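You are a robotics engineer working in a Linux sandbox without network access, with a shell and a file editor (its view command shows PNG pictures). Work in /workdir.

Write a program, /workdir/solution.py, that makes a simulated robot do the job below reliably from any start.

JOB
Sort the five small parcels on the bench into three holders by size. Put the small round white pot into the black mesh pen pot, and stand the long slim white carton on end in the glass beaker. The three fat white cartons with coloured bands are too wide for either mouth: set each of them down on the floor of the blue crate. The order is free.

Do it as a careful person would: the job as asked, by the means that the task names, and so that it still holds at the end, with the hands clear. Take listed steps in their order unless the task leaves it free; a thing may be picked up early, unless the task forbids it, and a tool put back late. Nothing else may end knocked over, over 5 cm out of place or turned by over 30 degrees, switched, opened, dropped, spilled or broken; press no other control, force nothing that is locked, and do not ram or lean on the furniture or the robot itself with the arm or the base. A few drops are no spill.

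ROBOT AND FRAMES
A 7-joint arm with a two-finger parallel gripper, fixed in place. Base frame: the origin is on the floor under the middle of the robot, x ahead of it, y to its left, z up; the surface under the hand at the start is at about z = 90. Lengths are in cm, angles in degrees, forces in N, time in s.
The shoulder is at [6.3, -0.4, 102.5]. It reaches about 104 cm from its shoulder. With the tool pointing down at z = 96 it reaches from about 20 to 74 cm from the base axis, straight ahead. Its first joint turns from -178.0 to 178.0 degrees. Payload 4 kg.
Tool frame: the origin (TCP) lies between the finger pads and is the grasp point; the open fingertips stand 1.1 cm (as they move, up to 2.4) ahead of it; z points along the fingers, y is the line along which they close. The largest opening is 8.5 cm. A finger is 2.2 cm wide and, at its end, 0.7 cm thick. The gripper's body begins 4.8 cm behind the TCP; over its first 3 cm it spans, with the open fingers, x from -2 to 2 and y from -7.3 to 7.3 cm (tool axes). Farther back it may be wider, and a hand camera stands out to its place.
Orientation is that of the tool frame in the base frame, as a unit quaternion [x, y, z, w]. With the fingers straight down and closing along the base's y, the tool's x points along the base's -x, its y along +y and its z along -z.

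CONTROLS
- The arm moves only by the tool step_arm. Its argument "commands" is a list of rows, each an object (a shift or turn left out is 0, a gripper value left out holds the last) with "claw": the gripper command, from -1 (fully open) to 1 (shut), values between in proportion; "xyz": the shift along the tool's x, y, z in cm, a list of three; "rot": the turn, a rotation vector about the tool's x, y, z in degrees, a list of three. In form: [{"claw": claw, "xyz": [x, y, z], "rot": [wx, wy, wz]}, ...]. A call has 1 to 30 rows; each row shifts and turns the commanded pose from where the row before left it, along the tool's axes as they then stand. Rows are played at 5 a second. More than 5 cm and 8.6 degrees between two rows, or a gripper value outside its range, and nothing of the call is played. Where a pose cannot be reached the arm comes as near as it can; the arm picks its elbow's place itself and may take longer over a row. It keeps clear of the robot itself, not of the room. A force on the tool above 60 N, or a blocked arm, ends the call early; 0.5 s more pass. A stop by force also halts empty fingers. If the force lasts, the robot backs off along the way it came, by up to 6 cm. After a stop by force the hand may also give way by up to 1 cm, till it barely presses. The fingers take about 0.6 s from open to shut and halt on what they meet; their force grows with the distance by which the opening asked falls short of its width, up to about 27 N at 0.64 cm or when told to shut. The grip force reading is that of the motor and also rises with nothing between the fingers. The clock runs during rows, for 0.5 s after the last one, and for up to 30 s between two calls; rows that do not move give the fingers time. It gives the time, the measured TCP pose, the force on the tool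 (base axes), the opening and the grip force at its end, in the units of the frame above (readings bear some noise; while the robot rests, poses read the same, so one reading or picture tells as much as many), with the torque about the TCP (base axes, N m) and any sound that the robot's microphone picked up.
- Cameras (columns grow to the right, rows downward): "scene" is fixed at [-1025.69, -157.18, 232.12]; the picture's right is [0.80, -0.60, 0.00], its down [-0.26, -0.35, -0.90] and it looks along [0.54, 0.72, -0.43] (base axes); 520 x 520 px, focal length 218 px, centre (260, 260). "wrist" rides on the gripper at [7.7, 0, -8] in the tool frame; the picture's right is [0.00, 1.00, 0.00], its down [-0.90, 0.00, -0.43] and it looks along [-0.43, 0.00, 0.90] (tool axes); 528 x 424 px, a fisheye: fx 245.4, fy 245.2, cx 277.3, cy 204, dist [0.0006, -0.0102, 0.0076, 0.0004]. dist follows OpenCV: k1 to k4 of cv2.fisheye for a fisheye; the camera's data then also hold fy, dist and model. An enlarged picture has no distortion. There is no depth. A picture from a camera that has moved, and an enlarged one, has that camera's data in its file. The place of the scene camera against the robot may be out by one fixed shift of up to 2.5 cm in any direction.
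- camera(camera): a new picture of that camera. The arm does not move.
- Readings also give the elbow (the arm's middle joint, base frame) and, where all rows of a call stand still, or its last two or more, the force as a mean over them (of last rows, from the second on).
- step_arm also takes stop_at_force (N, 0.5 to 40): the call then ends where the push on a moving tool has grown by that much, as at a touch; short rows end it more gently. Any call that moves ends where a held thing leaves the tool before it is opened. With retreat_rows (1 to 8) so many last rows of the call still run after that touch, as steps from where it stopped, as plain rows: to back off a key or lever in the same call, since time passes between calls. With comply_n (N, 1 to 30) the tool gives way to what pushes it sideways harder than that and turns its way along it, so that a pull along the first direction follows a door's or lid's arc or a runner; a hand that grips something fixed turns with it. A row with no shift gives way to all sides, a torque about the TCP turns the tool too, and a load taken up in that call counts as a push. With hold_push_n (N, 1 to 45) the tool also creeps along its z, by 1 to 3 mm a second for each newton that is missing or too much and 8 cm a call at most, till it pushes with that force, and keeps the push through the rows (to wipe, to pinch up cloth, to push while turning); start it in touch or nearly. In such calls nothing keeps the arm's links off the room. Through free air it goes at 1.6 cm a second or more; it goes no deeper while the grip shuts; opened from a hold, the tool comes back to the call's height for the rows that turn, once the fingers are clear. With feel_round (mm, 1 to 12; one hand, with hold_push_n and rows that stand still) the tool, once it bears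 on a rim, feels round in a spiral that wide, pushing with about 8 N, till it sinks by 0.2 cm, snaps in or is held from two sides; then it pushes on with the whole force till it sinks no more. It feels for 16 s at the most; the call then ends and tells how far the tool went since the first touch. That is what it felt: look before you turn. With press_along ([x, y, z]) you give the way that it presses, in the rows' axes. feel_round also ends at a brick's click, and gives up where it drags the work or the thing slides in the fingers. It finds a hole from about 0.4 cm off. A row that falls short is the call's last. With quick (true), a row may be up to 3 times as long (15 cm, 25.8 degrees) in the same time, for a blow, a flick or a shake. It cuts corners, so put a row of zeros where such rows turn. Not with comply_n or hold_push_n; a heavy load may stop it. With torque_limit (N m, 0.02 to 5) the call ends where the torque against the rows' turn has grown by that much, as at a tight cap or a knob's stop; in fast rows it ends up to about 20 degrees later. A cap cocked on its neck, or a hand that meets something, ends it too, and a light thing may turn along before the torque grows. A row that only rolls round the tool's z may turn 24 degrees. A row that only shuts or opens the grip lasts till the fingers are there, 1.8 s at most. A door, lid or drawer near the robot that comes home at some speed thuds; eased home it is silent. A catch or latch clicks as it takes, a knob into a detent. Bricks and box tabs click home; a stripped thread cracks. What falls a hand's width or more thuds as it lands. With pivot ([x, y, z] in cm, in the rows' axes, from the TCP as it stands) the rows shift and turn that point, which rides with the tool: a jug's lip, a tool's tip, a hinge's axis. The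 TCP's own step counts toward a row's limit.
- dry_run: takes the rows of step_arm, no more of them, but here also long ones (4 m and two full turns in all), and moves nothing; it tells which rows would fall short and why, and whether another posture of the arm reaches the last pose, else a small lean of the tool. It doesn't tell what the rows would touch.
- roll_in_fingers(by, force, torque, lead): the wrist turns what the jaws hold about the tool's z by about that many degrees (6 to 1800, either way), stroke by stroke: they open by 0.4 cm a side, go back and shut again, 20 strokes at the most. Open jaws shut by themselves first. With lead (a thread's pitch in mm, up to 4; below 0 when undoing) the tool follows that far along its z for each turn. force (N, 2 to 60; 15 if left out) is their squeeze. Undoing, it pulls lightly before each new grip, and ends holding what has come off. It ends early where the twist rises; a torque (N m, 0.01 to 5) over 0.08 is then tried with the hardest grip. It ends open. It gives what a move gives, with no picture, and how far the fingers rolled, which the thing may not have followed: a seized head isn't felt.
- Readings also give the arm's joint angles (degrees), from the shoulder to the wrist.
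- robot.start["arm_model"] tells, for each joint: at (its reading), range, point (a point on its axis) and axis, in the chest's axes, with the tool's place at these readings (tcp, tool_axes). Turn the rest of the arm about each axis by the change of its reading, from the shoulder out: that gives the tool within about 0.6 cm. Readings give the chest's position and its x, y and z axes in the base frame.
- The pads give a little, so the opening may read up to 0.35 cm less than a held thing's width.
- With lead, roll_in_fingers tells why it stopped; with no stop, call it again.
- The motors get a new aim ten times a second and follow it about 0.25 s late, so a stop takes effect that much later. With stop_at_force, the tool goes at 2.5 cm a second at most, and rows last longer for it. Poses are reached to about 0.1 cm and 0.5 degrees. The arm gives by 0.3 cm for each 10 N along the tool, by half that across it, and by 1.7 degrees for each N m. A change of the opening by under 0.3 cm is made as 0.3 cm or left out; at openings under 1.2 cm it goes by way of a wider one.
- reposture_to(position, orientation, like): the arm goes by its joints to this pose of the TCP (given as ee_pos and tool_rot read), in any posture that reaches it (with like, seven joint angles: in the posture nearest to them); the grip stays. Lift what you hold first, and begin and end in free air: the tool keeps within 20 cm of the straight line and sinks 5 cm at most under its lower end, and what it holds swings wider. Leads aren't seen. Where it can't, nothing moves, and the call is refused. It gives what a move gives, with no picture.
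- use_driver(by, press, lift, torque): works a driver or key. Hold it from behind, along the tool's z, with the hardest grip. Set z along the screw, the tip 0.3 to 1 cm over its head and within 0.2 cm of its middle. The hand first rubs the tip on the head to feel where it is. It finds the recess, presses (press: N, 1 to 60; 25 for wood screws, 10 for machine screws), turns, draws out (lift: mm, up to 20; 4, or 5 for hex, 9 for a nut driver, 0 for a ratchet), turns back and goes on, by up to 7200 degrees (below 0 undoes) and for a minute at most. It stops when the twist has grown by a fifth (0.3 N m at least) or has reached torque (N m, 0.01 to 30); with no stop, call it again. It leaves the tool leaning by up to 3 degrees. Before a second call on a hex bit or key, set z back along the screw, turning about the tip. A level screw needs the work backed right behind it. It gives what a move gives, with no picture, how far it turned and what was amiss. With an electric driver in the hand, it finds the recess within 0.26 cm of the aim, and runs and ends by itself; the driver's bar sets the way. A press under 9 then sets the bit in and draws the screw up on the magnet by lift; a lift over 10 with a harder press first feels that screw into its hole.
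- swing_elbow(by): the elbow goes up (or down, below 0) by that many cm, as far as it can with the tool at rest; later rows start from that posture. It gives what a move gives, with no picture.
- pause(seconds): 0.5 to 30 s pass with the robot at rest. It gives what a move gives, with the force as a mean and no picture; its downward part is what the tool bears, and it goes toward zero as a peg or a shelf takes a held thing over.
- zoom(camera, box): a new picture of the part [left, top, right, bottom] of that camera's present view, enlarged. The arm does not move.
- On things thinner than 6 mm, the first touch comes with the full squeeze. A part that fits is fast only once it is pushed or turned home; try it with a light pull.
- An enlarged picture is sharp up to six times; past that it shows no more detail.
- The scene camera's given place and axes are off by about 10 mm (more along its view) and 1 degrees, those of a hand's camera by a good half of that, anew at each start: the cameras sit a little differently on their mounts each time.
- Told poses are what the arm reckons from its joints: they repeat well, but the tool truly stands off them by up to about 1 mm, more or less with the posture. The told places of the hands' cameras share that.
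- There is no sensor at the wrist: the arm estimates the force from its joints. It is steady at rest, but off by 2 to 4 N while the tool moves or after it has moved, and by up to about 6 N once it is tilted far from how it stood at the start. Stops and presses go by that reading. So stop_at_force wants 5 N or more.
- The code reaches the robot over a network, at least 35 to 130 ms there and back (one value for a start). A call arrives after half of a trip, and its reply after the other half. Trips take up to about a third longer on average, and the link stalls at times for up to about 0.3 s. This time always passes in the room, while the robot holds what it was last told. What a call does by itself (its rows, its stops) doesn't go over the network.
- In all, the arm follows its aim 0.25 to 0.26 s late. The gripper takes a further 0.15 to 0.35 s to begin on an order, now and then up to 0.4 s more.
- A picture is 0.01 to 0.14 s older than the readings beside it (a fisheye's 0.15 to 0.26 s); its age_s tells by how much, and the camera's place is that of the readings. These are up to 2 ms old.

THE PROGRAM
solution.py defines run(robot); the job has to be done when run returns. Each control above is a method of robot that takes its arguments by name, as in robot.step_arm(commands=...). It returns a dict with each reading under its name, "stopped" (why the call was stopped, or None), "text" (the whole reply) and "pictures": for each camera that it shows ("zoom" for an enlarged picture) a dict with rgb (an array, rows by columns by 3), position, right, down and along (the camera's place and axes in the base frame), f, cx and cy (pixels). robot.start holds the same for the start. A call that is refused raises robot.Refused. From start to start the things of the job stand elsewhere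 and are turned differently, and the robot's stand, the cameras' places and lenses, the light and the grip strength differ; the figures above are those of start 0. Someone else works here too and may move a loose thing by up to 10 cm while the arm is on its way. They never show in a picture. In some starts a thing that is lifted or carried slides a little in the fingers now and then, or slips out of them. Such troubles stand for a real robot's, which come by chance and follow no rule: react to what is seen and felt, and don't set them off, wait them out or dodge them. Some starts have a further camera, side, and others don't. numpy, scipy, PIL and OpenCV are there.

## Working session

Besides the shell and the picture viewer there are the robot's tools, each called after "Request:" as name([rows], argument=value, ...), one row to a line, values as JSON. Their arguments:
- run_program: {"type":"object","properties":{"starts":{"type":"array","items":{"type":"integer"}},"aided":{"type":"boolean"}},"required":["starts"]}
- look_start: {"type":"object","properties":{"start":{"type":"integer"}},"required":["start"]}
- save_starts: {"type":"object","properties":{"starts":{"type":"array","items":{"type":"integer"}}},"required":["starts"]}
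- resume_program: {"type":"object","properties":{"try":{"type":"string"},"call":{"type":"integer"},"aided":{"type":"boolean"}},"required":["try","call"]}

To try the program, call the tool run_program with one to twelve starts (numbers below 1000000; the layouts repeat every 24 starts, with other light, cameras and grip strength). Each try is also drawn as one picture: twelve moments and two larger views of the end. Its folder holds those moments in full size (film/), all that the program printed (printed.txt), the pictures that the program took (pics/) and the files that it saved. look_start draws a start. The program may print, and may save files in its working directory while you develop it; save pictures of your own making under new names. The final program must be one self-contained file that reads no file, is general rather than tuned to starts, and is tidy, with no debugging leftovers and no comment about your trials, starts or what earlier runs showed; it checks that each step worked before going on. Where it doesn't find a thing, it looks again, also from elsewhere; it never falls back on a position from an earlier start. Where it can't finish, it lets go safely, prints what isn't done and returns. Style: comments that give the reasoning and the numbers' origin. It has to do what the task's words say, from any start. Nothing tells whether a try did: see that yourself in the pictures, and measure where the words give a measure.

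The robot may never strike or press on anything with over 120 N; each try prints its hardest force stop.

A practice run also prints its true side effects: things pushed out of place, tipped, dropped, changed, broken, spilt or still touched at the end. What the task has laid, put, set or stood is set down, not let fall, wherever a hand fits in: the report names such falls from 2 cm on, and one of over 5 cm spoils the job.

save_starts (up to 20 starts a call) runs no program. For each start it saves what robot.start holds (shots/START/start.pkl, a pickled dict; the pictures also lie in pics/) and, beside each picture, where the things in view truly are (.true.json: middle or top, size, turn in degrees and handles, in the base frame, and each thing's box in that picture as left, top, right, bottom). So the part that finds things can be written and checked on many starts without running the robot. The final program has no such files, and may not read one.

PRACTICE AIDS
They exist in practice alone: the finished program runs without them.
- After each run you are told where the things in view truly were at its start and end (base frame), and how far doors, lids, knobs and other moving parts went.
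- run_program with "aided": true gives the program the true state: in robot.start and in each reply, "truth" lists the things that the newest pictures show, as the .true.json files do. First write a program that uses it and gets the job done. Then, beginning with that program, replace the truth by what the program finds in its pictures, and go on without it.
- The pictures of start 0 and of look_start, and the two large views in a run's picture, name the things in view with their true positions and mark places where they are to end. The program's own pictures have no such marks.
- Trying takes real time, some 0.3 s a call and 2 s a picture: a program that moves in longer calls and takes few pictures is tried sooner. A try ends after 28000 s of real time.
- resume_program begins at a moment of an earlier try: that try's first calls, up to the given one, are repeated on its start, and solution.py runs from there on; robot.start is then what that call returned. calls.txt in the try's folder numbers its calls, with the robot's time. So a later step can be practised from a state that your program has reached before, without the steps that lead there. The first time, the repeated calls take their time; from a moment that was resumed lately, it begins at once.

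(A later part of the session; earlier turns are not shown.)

```bash
cd /workdir && ls -la dev && wc -l dev/*.py && cat dev/a_head.py dev/b_arm.py
```

```text
total 196
drwxr-xr-x 2 agent agent  4096 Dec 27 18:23 .
drwxr-xr-x 7 agent agent  4096 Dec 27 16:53 ..
-rw-r--r-- 1 agent agent  2014 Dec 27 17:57 a_head.py
-rw-r--r-- 1 agent agent  4707 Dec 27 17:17 b_arm.py
-rw-r--r-- 1 agent agent  7299 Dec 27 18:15 c_shapes.py
-rw-r--r-- 1 agent agent  1082 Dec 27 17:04 cal.pkl
-rw-r--r-- 1 agent agent 24963 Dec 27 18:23 d_see.py
-rw-r--r-- 1 agent agent 15242 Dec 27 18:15 e_plan.py
-rw-r--r-- 1 agent agent 20595 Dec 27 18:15 f_job.py
-rw-r--r-- 1 agent agent  1954 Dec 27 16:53 kin0.py
-rw-r--r-- 1 agent agent   180 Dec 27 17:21 mk.sh
-rw-r--r-- 1 agent agent   593 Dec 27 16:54 mont.py
-rw-r--r-- 1 agent agent  1424 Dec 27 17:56 ov.py
-rw-r--r-- 1 agent agent  1621 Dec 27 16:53 p1.py
-rw-r--r-- 1 agent agent  2339 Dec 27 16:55 p2.py
-rw-r--r-- 1 agent agent  2949 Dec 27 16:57 p3.py
-rw-r--r-- 1 agent agent  2204 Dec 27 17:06 p4.py
-rw-r--r-- 1 agent agent   720 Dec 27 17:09 p5.py
-rw-r--r-- 1 agent agent  4166 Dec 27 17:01 t_cal.py
-rw-r--r-- 1 agent agent  1611 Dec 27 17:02 t_cal2.py
-rw-r--r-- 1 agent agent  1000 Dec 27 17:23 t_chart.py
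-rw-r--r-- 1 agent agent  1579 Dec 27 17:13 t_dim.py
-rw-r--r-- 1 agent agent  1341 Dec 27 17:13 t_err.py
-rw-r--r-- 1 agent agent   880 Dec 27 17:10 t_face.py
-rw-r--r-- 1 agent agent   979 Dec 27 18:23 t_hold.py
-rw-r--r-- 1 agent agent   920 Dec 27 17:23 t_inst.py
-rw-r--r-- 1 agent agent  1731 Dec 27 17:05 t_ov.py
-rw-r--r-- 1 agent agent  2366 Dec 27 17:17 t_plan.py
-rw-r--r-- 1 agent agent  1629 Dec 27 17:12 t_see.py
-rw-r--r-- 1 agent agent  2153 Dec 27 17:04 t_shape.py
-rw-r--r-- 1 agent agent  4706 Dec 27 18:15 z_log.py
    68 dev/a_head.py
   102 dev/b_arm.py
   166 dev/c_shapes.py
   480 dev/d_see.py
   293 dev/e_plan.py
   400 dev/f_job.py
    45 dev/kin0.py
    11 dev/mont.py
    21 dev/ov.py
    26 dev/p1.py
    40 dev/p2.py
    48 dev/p3.py
    35 dev/p4.py
    12 dev/p5.py
    69 dev/t_cal.py
    31 dev/t_cal2.py
    12 dev/t_chart.py
    23 dev/t_dim.py
    23 dev/t_err.py
    19 dev/t_face.py
    13 dev/t_hold.py
    16 dev/t_inst.py
    29 dev/t_ov.py
    31 dev/t_plan.py
    22 dev/t_see.py
    37 dev/t_shape.py
    77 dev/z_log.py
  2149 total
"""Sort five parcels into a crate, a pen pot and a beaker, by the wrist camera alone.

Lengths are in cm and angles in degrees unless a name says otherwise. A pose is a pair
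(R, p) of a rotation matrix and a place in the base frame. The fixed cameras are not used:
they may stand ten metres away, and their places are known too roughly.
"""
import collections
import copy
import functools
import itertools

import cv2
import numpy as np
from scipy import ndimage
from scipy.optimize import least_squares
from scipy.spatial.transform import Rotation

BENCH = 90.0                          # height of the bench top
UP = np.array([0.0, 0.0, 1.0])
WIDEST = 8.5                          # the gripper's largest opening
LENS = np.array([7.7, 0.0, -8.0])     # the wrist camera's place in the tool frame ...
GAZE = np.array([-0.43, 0.0, 0.903])  # ... and the way it looks


# ---------------------------------------------------------------- geometry

def unit(v):
    v = np.asarray(v, float)
    return v / np.maximum(np.linalg.norm(v, axis=-1, keepdims=True), 1e-9)


def turn(vector):
    """Rotation matrix of a rotation vector given in degrees."""
    return cv2.Rodrigues(np.radians(np.asarray(vector, float)))[0]


def turn_of(R):
    """Rotation vector, in degrees, of a rotation matrix."""
    return Rotation.from_matrix(R).as_rotvec(degrees=True)


def heading(angle):
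    return np.array([np.cos(np.radians(angle)), np.sin(np.radians(angle)), 0.0])


def bearing(v):
    return np.degrees(np.arctan2(v[1], v[0]))


def compose(a, b):
    return a[0] @ b[0], a[0] @ b[1] + a[1]


def inverse(a):
    return a[0].T, -a[0].T @ a[1]


def carry(pose, points):
    return points @ pose[0].T + pose[1]


def lifted(pose, height):
    return pose[0], pose[1] + height * UP


def aim(lean, azimuth, roll=0.0):
    """Tool axes that lean from straight down toward an azimuth; at roll 0 the camera is on top."""
    return turn([0, 0, azimuth]) @ turn([0, -lean, 0]) @ np.diag([1.0, -1.0, -1.0]) @ turn([0, 0, roll])


# ---------------------------------------------------------------- the arm

class Linkage:
    """Closed-form kinematics with the elbow straight above the shoulder-wrist line.

    A posture is (j1, j2, j4, j5, j6, j7); the third joint stays at zero. The arm's
    centimetre offsets are left out, which the margins on the joint ranges allow for.
    """

    def __init__(self, start):
        model = start["arm_model"]
        points = np.array(model["point"]) + start["chest position"]
        self.shoulder = np.append(points[0, :2], points[1, 2])
        self.upper = np.linalg.norm(points[3] - points[1])
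        self.fore = np.linalg.norm(points[5] - points[3])
        self.hand = np.linalg.norm(np.array(model["tcp"]) - model["point"][5])
        self.low, self.high = np.array(model["range"])[[0, 1, 3, 4, 5, 6]].T + [[6], [-6]]
        # Stay off the stretched elbow and the straight wrist, where small moves need big swings.
        self.low[2], self.low[4] = 16.0, 12.0

    def solve(self, pose):
        """The posture that reaches a pose, joint ranges aside; None if it is out of reach."""
        R, p = pose
        w = p - self.hand * R[:, 2] - self.shoulder
        a, b = self.upper, self.fore
        bend = (w @ w - a * a - b * b) / (2 * a * b)
        if abs(bend) > 1:
            return None
        j4 = np.arccos(bend)
        j2 = np.arctan2(np.hypot(w[0], w[1]), w[2]) - np.arctan2(b * np.sin(j4), a + b * bend)
        j1, j2, j4 = bearing(w), np.degrees(j2), np.degrees(j4)
        M = aim(180 - j2 - j4, j1).T @ R
        wrist = np.arctan2(M[1, 2], -M[0, 2]), np.arccos(np.clip(M[2, 2], -1, 1)), np.arctan2(M[2, 1], M[2, 0])
        return np.array([j1, j2, j4, *np.degrees(wrist)])

    def posture(self, pose):
        """As solve, but None also where a joint would be too near its end."""
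        q = self.solve(pose)
        return q if q is not None and (q >= self.low).all() and (q <= self.high).all() else None

    def elbow(self, q):
        return self.shoulder + self.upper * aim(180 - q[1], q[0])[:, 2]

    def pose(self, q):
        fore = aim(180 - q[1] - q[2], q[0])
        R = fore @ turn([0, 0, -q[3]]) @ turn([0, -q[4], 0]) @ turn([0, 0, -q[5]])
        return R, self.elbow(q) + self.fore * fore[:, 2] + self.hand * R[:, 2]


def between(a, b, share):
    return a[0] @ turn(share * turn_of(a[0].T @ b[0])), a[1] + share * (b[1] - a[1])


def rows_needed(a, b, shift=4.5, angle=7.5):
    """How many rows, unrounded, lie between two poses (a row may be 5 cm and 8.6 degrees)."""
    return max(np.linalg.norm(b[1] - a[1]) / shift, np.linalg.norm(turn_of(a[0].T @ b[0])) / angle)


class Arm:
    """The robot's controls, in terms of poses in the base frame."""

    def __init__(self, robot):
        self.robot = robot
        self.linkage = Linkage(robot.start)
        self.note(robot.start)

    def note(self, reply):
        self.reply = reply
        self.pose = Rotation.from_quat(reply["tool_rot"]).as_matrix(), np.array(reply["ee_pos"], float)
        self.joints = np.array(reply["joint angles"], float)
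        self.width = reply["gripper_width"]

    def rows(self, poses):
        steps = [compose(inverse(a), b) for a, b in zip([self.pose] + poses, poses)]
        return [{"xyz": p.tolist(), "rot": turn_of(R).tolist()} for R, p in steps]

    def follow(self, path, speed=4.5, **options):
        """Run through poses at about speed cm a row; False if something stopped the arm."""
        path = [self.pose] + list(path)
        marks = np.cumsum([0] + [rows_needed(a, b, speed) + 1e-6 for a, b in zip(path, path[1:])])
        calls = int(marks[-1] / 26) + 1
        for call in range(calls):
            # Each call starts and ends gently, so that a held thing is not jerked.
            length = marks[-1] / calls
            pace = np.array([0.3, 0.7] + [1.0] * int(length) + [0.7, 0.3] if length > 2 else [1.0] * int(length + 1))
            at = np.interp(length * (call + np.cumsum(pace) / pace.sum()), marks, np.arange(len(path)))
            legs = np.minimum(at.astype(int), len(path) - 2)
            poses = [between(path[leg], path[leg + 1], s - leg) for leg, s in zip(legs, at)]
            self.note(self.robot.step_arm(commands=self.rows(poses), **options))
            if self.reply["stopped"] or rows_needed(self.pose, poses[-1]) > 0.4:
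                return False
        return True

    def open_to(self, width):
        """Set the opening (0 shuts with full force). The still rows give the fingers time."""
        claw = float(np.clip(1 - 2 * width / WIDEST, -1, 1))
        self.note(self.robot.step_arm(commands=[{"claw": claw}] * 4))

    def rest(self):
        self.note(self.robot.pause(seconds=0.5))
```

```bash
cd /workdir && cat dev/c_shapes.py
```

```text
# ---------------------------------------------------------------- shapes

def strip(a, b, step):
    """Points spread along a line, short of its ends, and the line's direction at each."""
    a, b = np.array(a, float), np.array(b, float)
    count = int(np.clip(np.linalg.norm(b - a) / step, 2, 24))
    share = (np.arange(count) + 0.5) / count
    return a + share[:, None] * (b - a), np.tile(unit(b - a), (count, 1))


def joined(parts):
    return [np.concatenate(column) for column in zip(*parts)]


def block_distance(excess):
    """Signed distance from a block, given how far a point lies beyond each pair of faces."""
    return np.linalg.norm(np.maximum(excess, 0), axis=-1) + np.minimum(excess.max(-1), 0)


class Box:
    """A box round its middle, with a printed band along its top's +y edge or a hollow inside."""
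    is_round = False
    see_through = False

    def __init__(self, size, band=0.0, wall=0.0):
        self.half, self.band, self.wall = np.array(size) / 2, band, wall
        x, y, z = self.half
        lines = [((-x, y - band, z), (x, y - band, z))] if band else []
        for a, b in itertools.product((-1, 1), repeat=2):
            lines += [((-x, a * y, b * z), (x, a * y, b * z)), ((a * x, -y, b * z), (a * x, y, b * z)),
                      ((a * x, b * y, -z), (a * x, b * y, z))]
        for a in (-1, 1) if wall else ():
            lines += [((wall - x, a * (y - wall), z), (x - wall, a * (y - wall), z)),
                      ((a * (x - wall), wall - y, z), (a * (x - wall), y - wall, z))]
        self.lines = joined(strip(a, b, 0.5) for a, b in lines)

    def edges(self, eye):
        return self.lines

    def extent(self, R):
        """Half the size along the axes of a frame into which R turns it."""
        return np.abs(R) @ self.half

    def distance(self, points):
        excess = np.abs(points) - self.half
        distance = block_distance(excess)
        if self.wall:
            hollow = excess + self.wall
            hollow[..., 2] = HOLDER_FLOOR - self.half[2] - points[..., 2]
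            distance = np.maximum(distance, -block_distance(hollow))
        return distance


class Round:
    """Cylinders (radius, height) stacked along z, round their middle; with a bore, a cup."""
    is_round = True
    band = 0.0

    def __init__(self, steps, bore=0.0):
        radii, heights = np.array(steps).T
        self.half = np.array([radii.max(), radii.max(), heights.sum() / 2])
        levels = np.cumsum([0, *heights]) - self.half[2]
        self.steps = list(zip(radii, levels, levels[1:]))
        self.bore, self.see_through = bore, bore > 0
        ring = np.array([heading(a) for a in range(0, 360, 10)])
        self.rings = [(r * ring + z * UP, np.cross(UP, ring)) for r, *ends in self.steps for z in ends]

    def edges(self, eye):
        """The rings, and the lines along which the walls turn away from the eye."""
        walls = []
        for r, low, high in self.steps:
            if np.hypot(eye[0], eye[1]) > 1.5 * r:
                spread = np.degrees(np.arccos(r / np.hypot(eye[0], eye[1])))
                feet = [r * heading(bearing(eye) + side * spread) for side in (-1, 1)]
                walls += [strip(foot + low * UP, foot + high * UP, 0.5) for foot in feet]
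        return joined(self.rings + walls)

    def extent(self, R):
        return np.hypot(R[:, 0], R[:, 1]) * self.half[0] + np.abs(R[:, 2]) * self.half[2]

    def distance(self, points):
        radius, z = np.hypot(points[..., 0], points[..., 1]), points[..., 2]
        distance = np.min([block_distance(np.stack([radius - r, np.maximum(low - z, z - high)], -1))
                           for r, low, high in self.steps], axis=0)
        if self.bore:
            hollow = np.stack([radius - self.bore, HOLDER_FLOOR - self.half[2] - z], -1)
            distance = np.maximum(distance, -block_distance(hollow))
        return distance


# Sizes of the things, measured on calibrated close-ups.
HOLDER_FLOOR = 0.5      # the floors of the crate and the cups lie this far over the bench
CAP_HEIGHT = 1.65
FAT = Box((8.0, 6.0, 8.5), band=1.0)
SLIM = Box((4.0, 10.0, 4.0), band=1.7)
POT = Round([(2.38, 3.6), (1.75, CAP_HEIGHT)])
PEN_POT = Round([(4.0, 9.8)], bore=3.7)
BEAKER = Round([(4.02, 11.0)], bore=3.75)
CRATE = Box((25.9, 35.9, 6.9), wall=0.7)
INSTRUMENT = Box((35.8, 39.8, 28.6))    # the tall dark instrument behind the crate ...
INSTRUMENT_FEET = 1.2                   # ... and its feet


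@functools.lru_cache(maxsize=None)
def skin_of(shape):
    """Points along all edges of a shape."""
    eyes = [100 * heading(a) for a in (0, 45, 90, 135)]
    return np.unique(np.concatenate([shape.edges(eye)[0] for eye in eyes]), axis=0)


class Thing:
    """A shape at a pose. fit and seen tell how well the pictures bore it out (see refine)."""

    def __init__(self, name, shape, pose, fit=0.0, seen=0.0):
        self.name, self.shape, self.pose, self.fit, self.seen = name, shape, pose, fit, seen
        self.place = pose[1]

    def at(self, pose):
        return Thing(self.name, self.shape, pose, self.fit, self.seen)

    def distance(self, points):
        return self.shape.distance((points - self.place) @ self.pose[0])

    def skin(self):
        return carry(self.pose, skin_of(self.shape))

    @property
    def upright(self):
        return self.pose[0][2, 2] > 0.9

    @property
    def top(self):
        return self.skin[:, 2].max()

    @property
    def bottom(self):
        return self.skin[:, 2].min()


def fingertip(width):
    """How far the fingertips stand ahead of the TCP: they swing on 5.75 cm links, 1.1 cm when open."""
    return np.sqrt(5.75 ** 2 - (width / 2 - 0.57) ** 2) - 3.3


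@functools.lru_cache(maxsize=None)
def hand_balls(width):
    """The hand and wrist as balls (centres in the tool frame, radii), measured on side views."""
    y, tip = width / 2, fingertip(width)
    knuckle, pin = (y + 2.55, tip - 5.1), (y + 0.75, tip - 4.45)
    crank = 6.2 - 0.01 * (8.5 - width) ** 2, -8.7 + 0.27 * (8.5 - width)
    bars = [((0, 0, -14.5), (0, 0, -29), 4.0), ((0, 0, -31), (0, 0, -31), 6.0),     # wrist
            ((0, -2.2, -8.7), (0, 2.2, -8.7), 2.4), ((0, 0, -12), (0, 0, -12), 4.0),  # palm
            ((8.1, 0, -9), (8.1, 0, -9), 2.2), ((4, 0, -11), (7, 0, -9.7), 1.2),     # camera, bracket
            ((6, -3, -15.5), (6, 3, -15.5), 2.3), ((-3.8, 0, -10.8), (-3.8, 0, -12.4), 2.2)]  # other fittings
    for s in (-1, 1):
        bars += [((x, s * (y + 0.35), tip - 0.3), (x, s * (y + 0.35), tip - 3.5), 0.36) for x in (-0.8, 0, 0.8)]
        for x in (-1, 1):
            bars += [((0.45 * x, s * (y + 1.1), tip - 0.9), (0.45 * x, s * (y + 1.1), tip - 3.9), 0.35),    # rib
                     ((0.3 * x, s * (y + 1.4), tip - 4.3), (0.3 * x, s * (y + 2.3), tip - 4.8), 0.5),       # its foot
                     ((0.9 * x, s * knuckle[0], knuckle[1]), (0.9 * x, s * crank[0], crank[1]), 0.65),      # outer link
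                     ((0.9 * x, s * pin[0], pin[1]), (1.4 * x, s * 1.3, -7.75), 0.65)]                      # inner link
    centres = [np.linspace(a, b, int(np.linalg.norm(np.subtract(a, b)) / r * 1.2) + 2) for a, b, r in bars]
    return np.concatenate(centres), np.repeat([bar[2] for bar in bars], [len(c) for c in centres])
```

```bash
cd /workdir && sed -n 1,420p dev/d_see.py
```

```text
# ---------------------------------------------------------------- pictures

def sample(image, uv):
    """Bilinear lookup at pixel places of any array shape; zero outside the image."""
    flat = uv.reshape(-1, 2).astype(np.float32)
    rows = np.resize(flat, (len(flat) // 1000 + 1, 1000, 2))     # remap takes no very long sides
    values = cv2.remap(image, rows, None, cv2.INTER_LINEAR).reshape(-1, *image.shape[2:])
    return values[:len(flat)].reshape(uv.shape[:-1] + image.shape[2:])


def edge_field(rgb, valid):
    """Edge strength and direction as (cos 2a, sin 2a) of the normal, whatever the contrast.

    White lies on white here, so faint edges must count as much as strong ones: the gradient is
    scaled by its own neighbourhood, down to the picture's grain. Soft shadows are filtered out.
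    """
    r, g, b = cv2.split(np.log(rgb.astype(np.float32) + 8))
    xx = xy = yy = 0
    for channel in ((r + g + b) / 3, r - g, (r + g) / 2 - b):
        gy, gx = np.gradient(cv2.GaussianBlur(channel, (0, 0), 0.8) - cv2.GaussianBlur(channel, (0, 0), 3))
        xx, xy, yy = xx + gx * gx, xy + gx * gy, yy + gy * gy
    power = xx + yy
    scale = 0.6 * power + 0.4 * cv2.GaussianBlur(power, (0, 0), 2) + 3 * np.median(power[valid]) + 1e-6
    return np.dstack([xx - yy, 2 * xy]) * (valid / scale)[..., None].astype(np.float32)


class View:
    """A wrist picture, the camera's pose, and the part that the hand and its load leave free."""

    def __init__(self, picture, tool, width, mount=np.zeros(6), load=None):
        self.rgb, self.tool = picture["rgb"], tool
        self.focus = np.array([picture["f"], picture["fy"]])
        self.centre = np.array([picture["cx"], picture["cy"]]) - 0.5    # pixel centres are whole numbers here
        self.dist = np.append(1, picture["dist"])
        axes = np.column_stack([picture["right"], picture["down"], picture["along"]])
        self.told = compose(inverse(tool), (Rotation.from_matrix(axes).as_matrix(), np.array(picture["position"])))
        self.width, self.load = width, load
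        self.remount(mount)

    def remount(self, mount):
        """Correct the told camera pose by a turn and a shift in the tool frame."""
        self.R, self.eye = compose(self.tool, (turn(mount[:3]) @ self.told[0], self.told[1] + mount[3:]))

    def imagined_at(self, tool):
        """This view as if the hand stood elsewhere, to tell what it would show from there."""
        view = copy.copy(self)
        view.free = self.free
        view.R, view.eye = compose(compose(tool, inverse(self.tool)), (self.R, self.eye))
        return view

    def project(self, points):
        c = (points - self.eye) @ self.R
        radius = np.maximum(np.hypot(c[..., 0], c[..., 1]), 1e-9)
        angle = np.arctan2(radius, c[..., 2])
        stretch = np.polyval(self.dist[::-1], np.minimum(angle, 1.3) ** 2)
        return c[..., :2] * (angle * stretch / radius)[..., None] * self.focus + self.centre

    def rays(self, uv):
        m = (uv - self.centre) / self.focus
        angle = radius = np.maximum(np.hypot(*m.T), 1e-9)
        for _ in range(4):
            angle = radius / np.polyval(self.dist[::-1], angle ** 2)
        return np.column_stack([m * (np.sin(angle) / radius)[:, None], np.cos(angle)]) @ self.R.T

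    def free(self):
        mask = np.zeros(self.rgb.shape[:2], np.uint8)
        # The fisheye's image circle ends about 63 degrees off its axis.
        cv2.circle(mask, self.centre.astype(int).tolist(), int(1.05 * self.focus[0]), 1, -1)
        mask[:3] = mask[-3:] = mask[:, :3] = mask[:, -3:] = 0
        centres, radii = hand_balls(round(self.width, 1))
        ahead = (centres[:, 2] > -9) & (centres[:, 0] < 3)
        centres, radii = carry(self.tool, centres[ahead]), radii[ahead]
        sizes = self.focus[0] * radii / np.linalg.norm(centres - self.eye, axis=1)
        for uv, size in zip(self.project(centres), sizes):
            cv2.circle(mask, uv.round().astype(int).tolist(), int(size + 6), 0, -1)
        if self.load:
            hull = cv2.convexHull(self.project(self.load.skin).astype(np.int32))
            cv2.fillPoly(mask, [hull], 0)
            cv2.polylines(mask, [hull], True, 0, 14)
        return mask.astype(np.float32)

    def edges(self):
        return edge_field(self.rgb, self.free > 0)

    def relief(self):
        """The picture's fine pattern, free of its lighting: sharp, and blurred for a wide search."""
        grey = np.log(self.rgb.mean(2, dtype=np.float32) + 8)
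        return [cv2.GaussianBlur(grey, (0, 0), a) - cv2.GaussianBlur(grey, (0, 0), b) for a, b in ((0.8, 3), (2.2, 6))]

    def features(self):
        """Places and unit codes of the small SIFT features; large ones lie too loosely."""
        sift = cv2.SIFT_create(contrastThreshold=0.015, enable_precise_upscale=True)
        mask = cv2.erode(self.free.astype(np.uint8), np.ones((9, 9), np.uint8))
        points, codes = sift.detectAndCompute(cv2.cvtColor(self.rgb, cv2.COLOR_RGB2GRAY), mask)
        small = [i for i, point in enumerate(points) if point.size < 9]
        if not small:
            return np.zeros((0, 2)), np.zeros((0, 128))
        return np.array([points[i].pt for i in small]), np.sqrt(codes[small] / codes[small].sum(1, keepdims=True))

    def shows(self, points, others=()):
        """Which points lie in the free part of the picture and behind no other thing."""
        seen = sample(self.free, self.project(points)) > 0.9
        sight = points + unit(self.eye - points) * np.arange(1.0, 25, 1.5)[:, None, None]
        for other in others:
            if not other.shape.see_through:
                seen &= other.distance(sight).min(0) > 0
        return seen

    def colours(self, points):
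        return sample(self.rgb, self.project(points)).astype(float) + 1

    def white(self):
        """The bench's colour: the bench fills most of each view and is the brightest large thing in it."""
        pixels = self.rgb[self.free > 0][::7]
        order = np.argsort(pixels.sum(1))
        return pixels[order[int(0.7 * len(order)):int(0.9 * len(order))]].mean(0) + 1


def match(codes_a, codes_b, apart):
    """Index pairs of features that are clearly each other's best match, among those not marked apart."""
    if min(apart.shape) < 2:
        return np.zeros((2, 0), int)
    unlike = 2 - 2 * codes_a @ codes_b.T + apart
    best, ranked = unlike.argmin(1), np.sort(unlike, 1)
    sure = (ranked[:, 0] < np.minimum(0.6 * ranked[:, 1], 0.2)) & (unlike.argmin(0)[best] == np.arange(len(best)))
    return np.nonzero(sure)[0], best[sure]


def calibrate(views):
    """The camera's error on its mount (turn, shift), and how many matched features bear it out.

    Each feature that two pictures share gives two rays, and these only meet if the mount is right.
    """
    def spots(view):
        rays = view.rays(view.features[0])
        return view.eye + rays * ((BENCH + 5 - view.eye[2]) / np.minimum(rays[:, 2], -0.1))[:, None]

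    pairs = []
    for a, b in itertools.combinations(views, 2):
        if np.linalg.norm(a.eye - b.eye) > 5:
            # Only features whose rays come near each other at the parcels' height may match.
            i, j = match(a.features[1], b.features[1], np.linalg.norm(spots(a)[:, None] - spots(b), axis=2) > 10)
            pairs.append((a, b, a.features[0][i], b.features[0][j]))

    def misses(mount):
        """By how many pixels the rays miss each other; the last six terms keep the error small."""
        for view in views:
            view.remount(mount)
        terms = []
        for a, b, uv_a, uv_b in pairs:
            base, ray_a, ray_b = unit(b.eye - a.eye), a.rays(uv_a), b.rays(uv_b)
            n_a, n_b = np.cross(base, ray_a), np.cross(base, ray_b)
            terms.append(a.focus[0] * (n_a * ray_b).sum(1) / np.sqrt((n_a ** 2 + n_b ** 2).sum(1)))
        return np.concatenate(terms + [0.3 * mount])

    mount = np.zeros(6)
    for tolerance in (4, 1.5, 0.5):
        mount = least_squares(misses, mount, loss="cauchy", f_scale=tolerance).x
    return mount, int((np.abs(misses(mount)[:-6]) < 1).sum())


# ---------------------------------------------------------------- finding things

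# Halfway between the fit of a thing in its true place and that of chance edges.
LEAST_FIT = {FAT: 0.45, SLIM: 0.48, POT: 0.34, PEN_POT: 0.5, BEAKER: 0.36, CRATE: 0.4, INSTRUMENT: 0.4}


def visible_edges(thing, view, others=()):
    """Points on the thing's edges that a view shows, their directions, and the share of all that face it."""
    eye = carry(inverse(thing.pose), view.eye)
    points, along = thing.shape.edges(eye)
    if not thing.shape.see_through:
        sight = points + unit(eye - points) * np.array([0.4, 1, 2, 4])[:, None, None]
        facing = thing.shape.distance(sight).min(0) > -0.01
        points, along = points[facing], along[facing]
    points, along = carry(thing.pose, points), along @ thing.pose[0].T
    # An edge that runs toward the eye is short in the picture and counts for less.
    weights = np.linalg.norm(np.cross(along, unit(points - view.eye)), axis=1)
    seen = view.shows(points, others)
    return points[seen], along[seen], weights[seen] / weights.sum()


def edge_support(view, points, along, weights, offsets):
    """For each offset of some edge points, how strongly the picture has edges there that run the same way."""
    if not len(points):
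        return np.zeros(len(offsets))
    d = unit(view.project(points + 0.1 * along) - view.project(points))
    normal = np.column_stack([d[:, 1] ** 2 - d[:, 0] ** 2, -2 * d[:, 0] * d[:, 1]])
    return np.einsum("opc,pc->o", sample(view.edges, view.project(points + offsets[:, None])), normal * weights[:, None])


def refine(thing, views, others=(), reach=0.6, swing=6.0, axis=UP):
    """Slide the thing across an axis, and turn it about it, till its edges lie on the pictures' edges.

    Returns the thing at the best pose within reach and swing. Its fit is the mean edge strength
    (near 1 on crisp edges, near 0 on none), and seen is how many whole views' worth showed it.
    """
    across = unit(np.cross(axis, np.eye(3)[np.argmin(np.abs(axis))]))
    plane = np.array([across, np.cross(axis, across)])
    if thing.shape.is_round and abs(thing.pose[0][:, 2] @ axis) > 0.99:
        swing = 0.0
    shift_step, turn_step = max(0.15, reach / 20), min(2.0, 12 / thing.shape.half.max())
    shifts, turns = int(reach / shift_step), int(swing / turn_step)
    fit = seen = 0.0
    for _ in range(5):
        offsets = shift_step * np.array(list(itertools.product(range(-shifts, shifts + 1), repeat=2))) @ plane
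        rotations = np.array([turn(axis * turn_step * k) for k in range(-turns, turns + 1)])
        scores, seen = np.zeros((len(rotations), len(offsets))), 0.0
        for view in views:
            points, along, weights = visible_edges(thing, view, others)
            if weights.sum() > 0.25:
                for k, R in enumerate(rotations):
                    turned = (points - thing.place) @ R.T + thing.place
                    scores[k] += edge_support(view, turned, along @ R.T, weights, offsets)
                seen += weights.sum()
        if not seen:
            break
        k, o = np.unravel_index(scores.argmax(), scores.shape)
        thing, fit = thing.at((rotations[k] @ thing.pose[0], thing.place + offsets[o])), scores[k, o] / seen
        shift_step, turn_step, shifts, turns = shift_step * 0.6, turn_step * 0.6, 1, min(turns, 1)
    return Thing(thing.name, thing.shape, thing.pose, fit if seen else 0.0, seen)


class Plan:
    """A level grid over part of the bench, onto which pictures are laid at a chosen height."""

    def __init__(self, low, high, step):
        self.step = step
        x, y = np.meshgrid(np.arange(low[0], high[0], step), np.arange(low[1], high[1], step))
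        self.points = np.dstack([x, y, 0 * x])

    def laid(self, views, height):
        """Each view's colours on the grid, and where it shows the grid steeply enough to trust."""
        points = self.points + height * UP
        for view in views:
            uv = view.project(points)
            valid = (sample(view.free, uv) > 0.9) & (unit(view.eye - points)[..., 2] > 0.55)
            if valid.sum() > 100:
                yield view, sample(view.rgb, uv), valid

    def peaks(self, scores, apart, count):
        """Grid indices of the highest scores that lie some way apart."""
        top = (scores == ndimage.maximum_filter(scores, int(apart / self.step) | 1)) & (scores > 0)
        return sorted(zip(*np.nonzero(top)), key=lambda index: -scores[index])[:count]


def candidates(thing, views, low, high, count):
    """Likely poses of a thing that rests as given, by its outline seen from above.

    Laid on the level of that outline, all pictures show it at one place, while edges at
    other heights fall apart.
    """
    plan = Plan(low, high, 0.2)
    R, centre = thing.pose
    points, along = thing.shape.edges(R.T @ UP * 500)
    points, along = points @ R.T, along @ R.T
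    level = 0.0 if thing.shape.is_round and abs(R[2, 2]) < 0.5 else points[:, 2].max()
    outline = (np.abs(points[:, 2] - level) < 0.8) & (np.abs(along[:, 2]) < 0.1)
    points, along = points[outline], along[outline]
    field, cover = np.zeros(plan.points.shape[:2] + (2,), np.float32), 0.0
    for _, rgb, valid in plan.laid(views, centre[2] + level):
        field += edge_field(rgb, valid)
        cover = cover + valid
    field /= np.float32(np.maximum(cover, 1) + 0.5)[..., None]
    upright = thing.shape.is_round and level > 0
    yaws = [0] if upright else range(0, 360 if thing.shape.band or thing.shape.is_round else 180, 5)
    size, scores = int(np.abs(points).max() * 1.5 / plan.step) + 2, []
    for yaw in yaws:
        uv = (points @ turn(yaw * UP).T)[:, :2] / plan.step + size
        angle = 2 * (np.arctan2(along[:, 1], along[:, 0]) + np.radians(yaw))
        kernel = np.zeros((2 * size + 1, 2 * size + 1, 2), np.float32)
        np.add.at(kernel, tuple(uv.round().astype(int).T[::-1]), -np.column_stack([np.cos(angle), np.sin(angle)]))
        scores.append(sum(cv2.filter2D(field[..., c], -1, kernel[..., c], borderType=cv2.BORDER_CONSTANT) for c in (0, 1)))
    scores = np.array(scores)
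    return [thing.at((turn(yaws[scores[(slice(None), *index)].argmax()] * UP) @ R, plan.points[index] + centre[2] * UP))
            for index in plan.peaks(scores.max(0), 2.0, count)]


def find_large(thing, views, level, matches, sides):
    """Place the crate or the instrument by its colour at a level, then by its edges.

    matches(colours) tells the thing's colour; sides are those on which bare surroundings can be seen.
    """
    plan = Plan((0, -20), (125, 95), 0.5)
    hits = cover = 0
    for view, rgb, valid in plan.laid(views, level):
        hits, cover = hits + (matches(rgb / view.white) & valid), cover + valid
    vote = np.where(hits > 0.8 * cover, 1, np.where(cover > 0, -1, 0)).astype(np.float32)
    span = np.arange(-32, 32.1, plan.step)
    found = []
    for yaw in sorted(range(-21, 22, 7), key=abs):
        local = np.dstack(np.meshgrid(span, span)) @ turn(yaw * UP)[:2, :2]
        excess = np.abs(local) - thing.shape.half[:2]
        beyond = np.any([(local @ side > thing.shape.half[:2] @ np.abs(side)) for side in sides], axis=0)
        kernel = np.where(excess.max(2) < 0, 1.0, -1.0 * (beyond & (excess.max(2) < 4))).astype(np.float32)
        scores = cv2.filter2D(vote, -1, kernel, borderType=cv2.BORDER_CONSTANT)
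        index = np.unravel_index(scores.argmax(), scores.shape)
        rough = thing.at((turn(yaw * UP), plan.points[index] + thing.place[2] * UP))
        found.append(refine(refine(rough, views, reach=5, swing=3.5), views, swing=1.5))
        if found[-1].fit > 0.6:       # no wrong pose fits this well
            break
    return max(found, key=lambda t: t.fit)


def resting(name, shape, tilt=(0, 0, 0), floor=BENCH):
    """A thing on a floor, tipped by a rotation vector, at no particular place."""
    R = turn(tilt)
    return Thing(name, shape, (R, (floor + shape.extent(R)[2]) * UP))


def find_crate(views):
    def blue(c):
        return (c[..., 2] > 1.7 * c[..., 0]) & (c[..., 2] > 0.15)
    return find_large(resting("crate", CRATE), views, BENCH + 7, blue, [(1, 0), (-1, 0), (0, 1), (0, -1)])


def find_instrument(views):
    def dark(c):
        return (c[..., 2] < 0.6) & (c[..., 2] < 1.7 * c[..., 0])     # its yellow label too
    # Just over the crate's rim; the instrument hides the bench behind it and to its left.
    instrument = resting("instrument", INSTRUMENT, floor=BENCH + INSTRUMENT_FEET)
    return find_large(instrument, views, BENCH + 7.5, dark, [(-1, 0), (0, -1)])


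def shade(thing, views):
    """How bright the thing's middle is, as a share of the bench's brightness."""
    spots = thing.place + np.array([r * heading(a) for r in (0.7, 1.4) for a in range(0, 360, 30)])
    spots[:, 2] = thing.bottom + HOLDER_FLOOR if thing.shape.see_through else thing.top
    shares = np.concatenate([(view.colours(spots) / view.white).mean(1)[view.shows(spots)] for view in views])
    return np.percentile(shares, 75) if len(shares) else None


def believable(thing, views, others):
    """Whether the edges fit well enough, the shade is right, and the place is free."""
    if thing.fit < LEAST_FIT[thing.shape] or any(overlap(thing, other) for other in others):
        return False
    brightness = None if thing.shape is CRATE else shade(thing, views)
    return brightness is None or (brightness < 0.45) == (thing.shape is PEN_POT)


def overlap(a, b):
    """Whether two things claim the same room; a cup claims its inside too."""
    if (a.shape.see_through or b.shape.see_through) and np.linalg.norm((a.place - b.place)[:2]) < 5.5:
        return True
    return min(a.distance(np.vstack([b.skin, b.place])).min(), b.distance(np.vstack([a.skin, a.place])).min()) < -0.6


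def inside(thing, holder):
    local = carry(inverse(holder.pose), thing.place)
    return bool((np.abs(local[:2]) < holder.shape.half[:2]).all())


def on_floor(thing, others):
    """The thing at the height of what it rests on: the bench, or a holder's floor."""
    held = any(inside(thing, other) for other in others if other.shape in (CRATE, PEN_POT, BEAKER))
    return thing.at(lifted(thing.pose, BENCH + held * HOLDER_FLOOR - thing.bottom))


def search(kinds, views, others, low, high):
    """Believable poses between two corners, best first, for a thing that rests in one of some ways."""
    found = []
    for kind in kinds:
        likely = [c for c in candidates(kind, views, low, high, 10) if not any(overlap(c, other) for other in others)]
        found += [refine(on_floor(c, others), views, others, reach=0.45, swing=4) for c in likely[:6]]
    return sorted((c for c in found if believable(c, views, others)), key=lambda c: -c.fit)


def the_right_way_up(carton, views):
    """Of the four poses in which a fat carton has the same outline, the one that puts its bands on ink.

    A band runs along one edge of the top, and along the upper edges of the two wide sides.
    """
    x, y, z = FAT.half
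    across = np.linspace(-0.8 * x, 0.8 * x, 9)
    faces = [((0, 0, 1), [(0, y - 0.5, z), (0, 0, z), (0, -0.5 * y, z)])]
    faces += [((0, s, 0), [(0, s * y, z - 0.6), (0, s * y, 0), (0, s * y, -0.5 * z)]) for s in (-1, 1)]

    def ink(pose):
        total = 0.0
        for view, (normal, lines) in itertools.product(views, faces):
            points = carry(pose, np.array(lines)[:, None] + across[:, None] * [1, 0, 0])
            facing = unit(view.eye - points[0, 4]) @ pose[0] @ normal
            if facing > 0.2 and view.shows(points.reshape(-1, 3)).mean() > 0.8:
                colours = view.colours(points)
                paper = np.percentile(colours[1:], 85, axis=(0, 1))
                # A band takes over 0.6 of the light in some colour, bare card none.
                total += facing * (np.mean(1 - (colours[0] / paper).min(1)) - 0.3)
        return total

    flips = [turn(180 * axis) for axis in np.vstack([np.zeros(3), np.eye(3)])]
    return carton.at(max(((carton.pose[0] @ flip, carton.place) for flip in flips), key=ink))


# ---------------------------------------------------------------- watching the load

class Hold:
    """How a load sits in the fingers, between which it can slide (x, z) and swing (about y).

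    The load is followed by its edges and by its print as it looked when it was gripped. Edges
    alone would not do, since the camera sees the slim carton end on.
    """

    def __init__(self, load, view):
        self.first = self.load = load
        self.pad = np.array([0, 0, fingertip(view.width) - 0.7])      # the middle of the pads' touch
        self.motion, self.known = np.zeros(3), True
        face = np.zeros(view.free.shape, np.uint8)
        cv2.fillPoly(face, [cv2.convexHull(view.project(carry(view.tool, load.skin)).astype(np.int32))], 1)
        face = cv2.erode(face * (view.free > 0), np.ones((9, 9), np.uint8)) * (load.shape is not POT)
        # Pixels all over the print, chosen where it has ink; each ray is walked until it meets the load.
        uv = np.argwhere((face > 0) & (ndimage.maximum_filter(np.abs(view.relief[0]), 5) > 0.12))[:, ::-1]
        uv = uv[np.linspace(0, len(uv) - 1, min(len(uv), 700)).astype(int)].astype(float)
        rays = view.rays(uv) @ view.tool[0]
```

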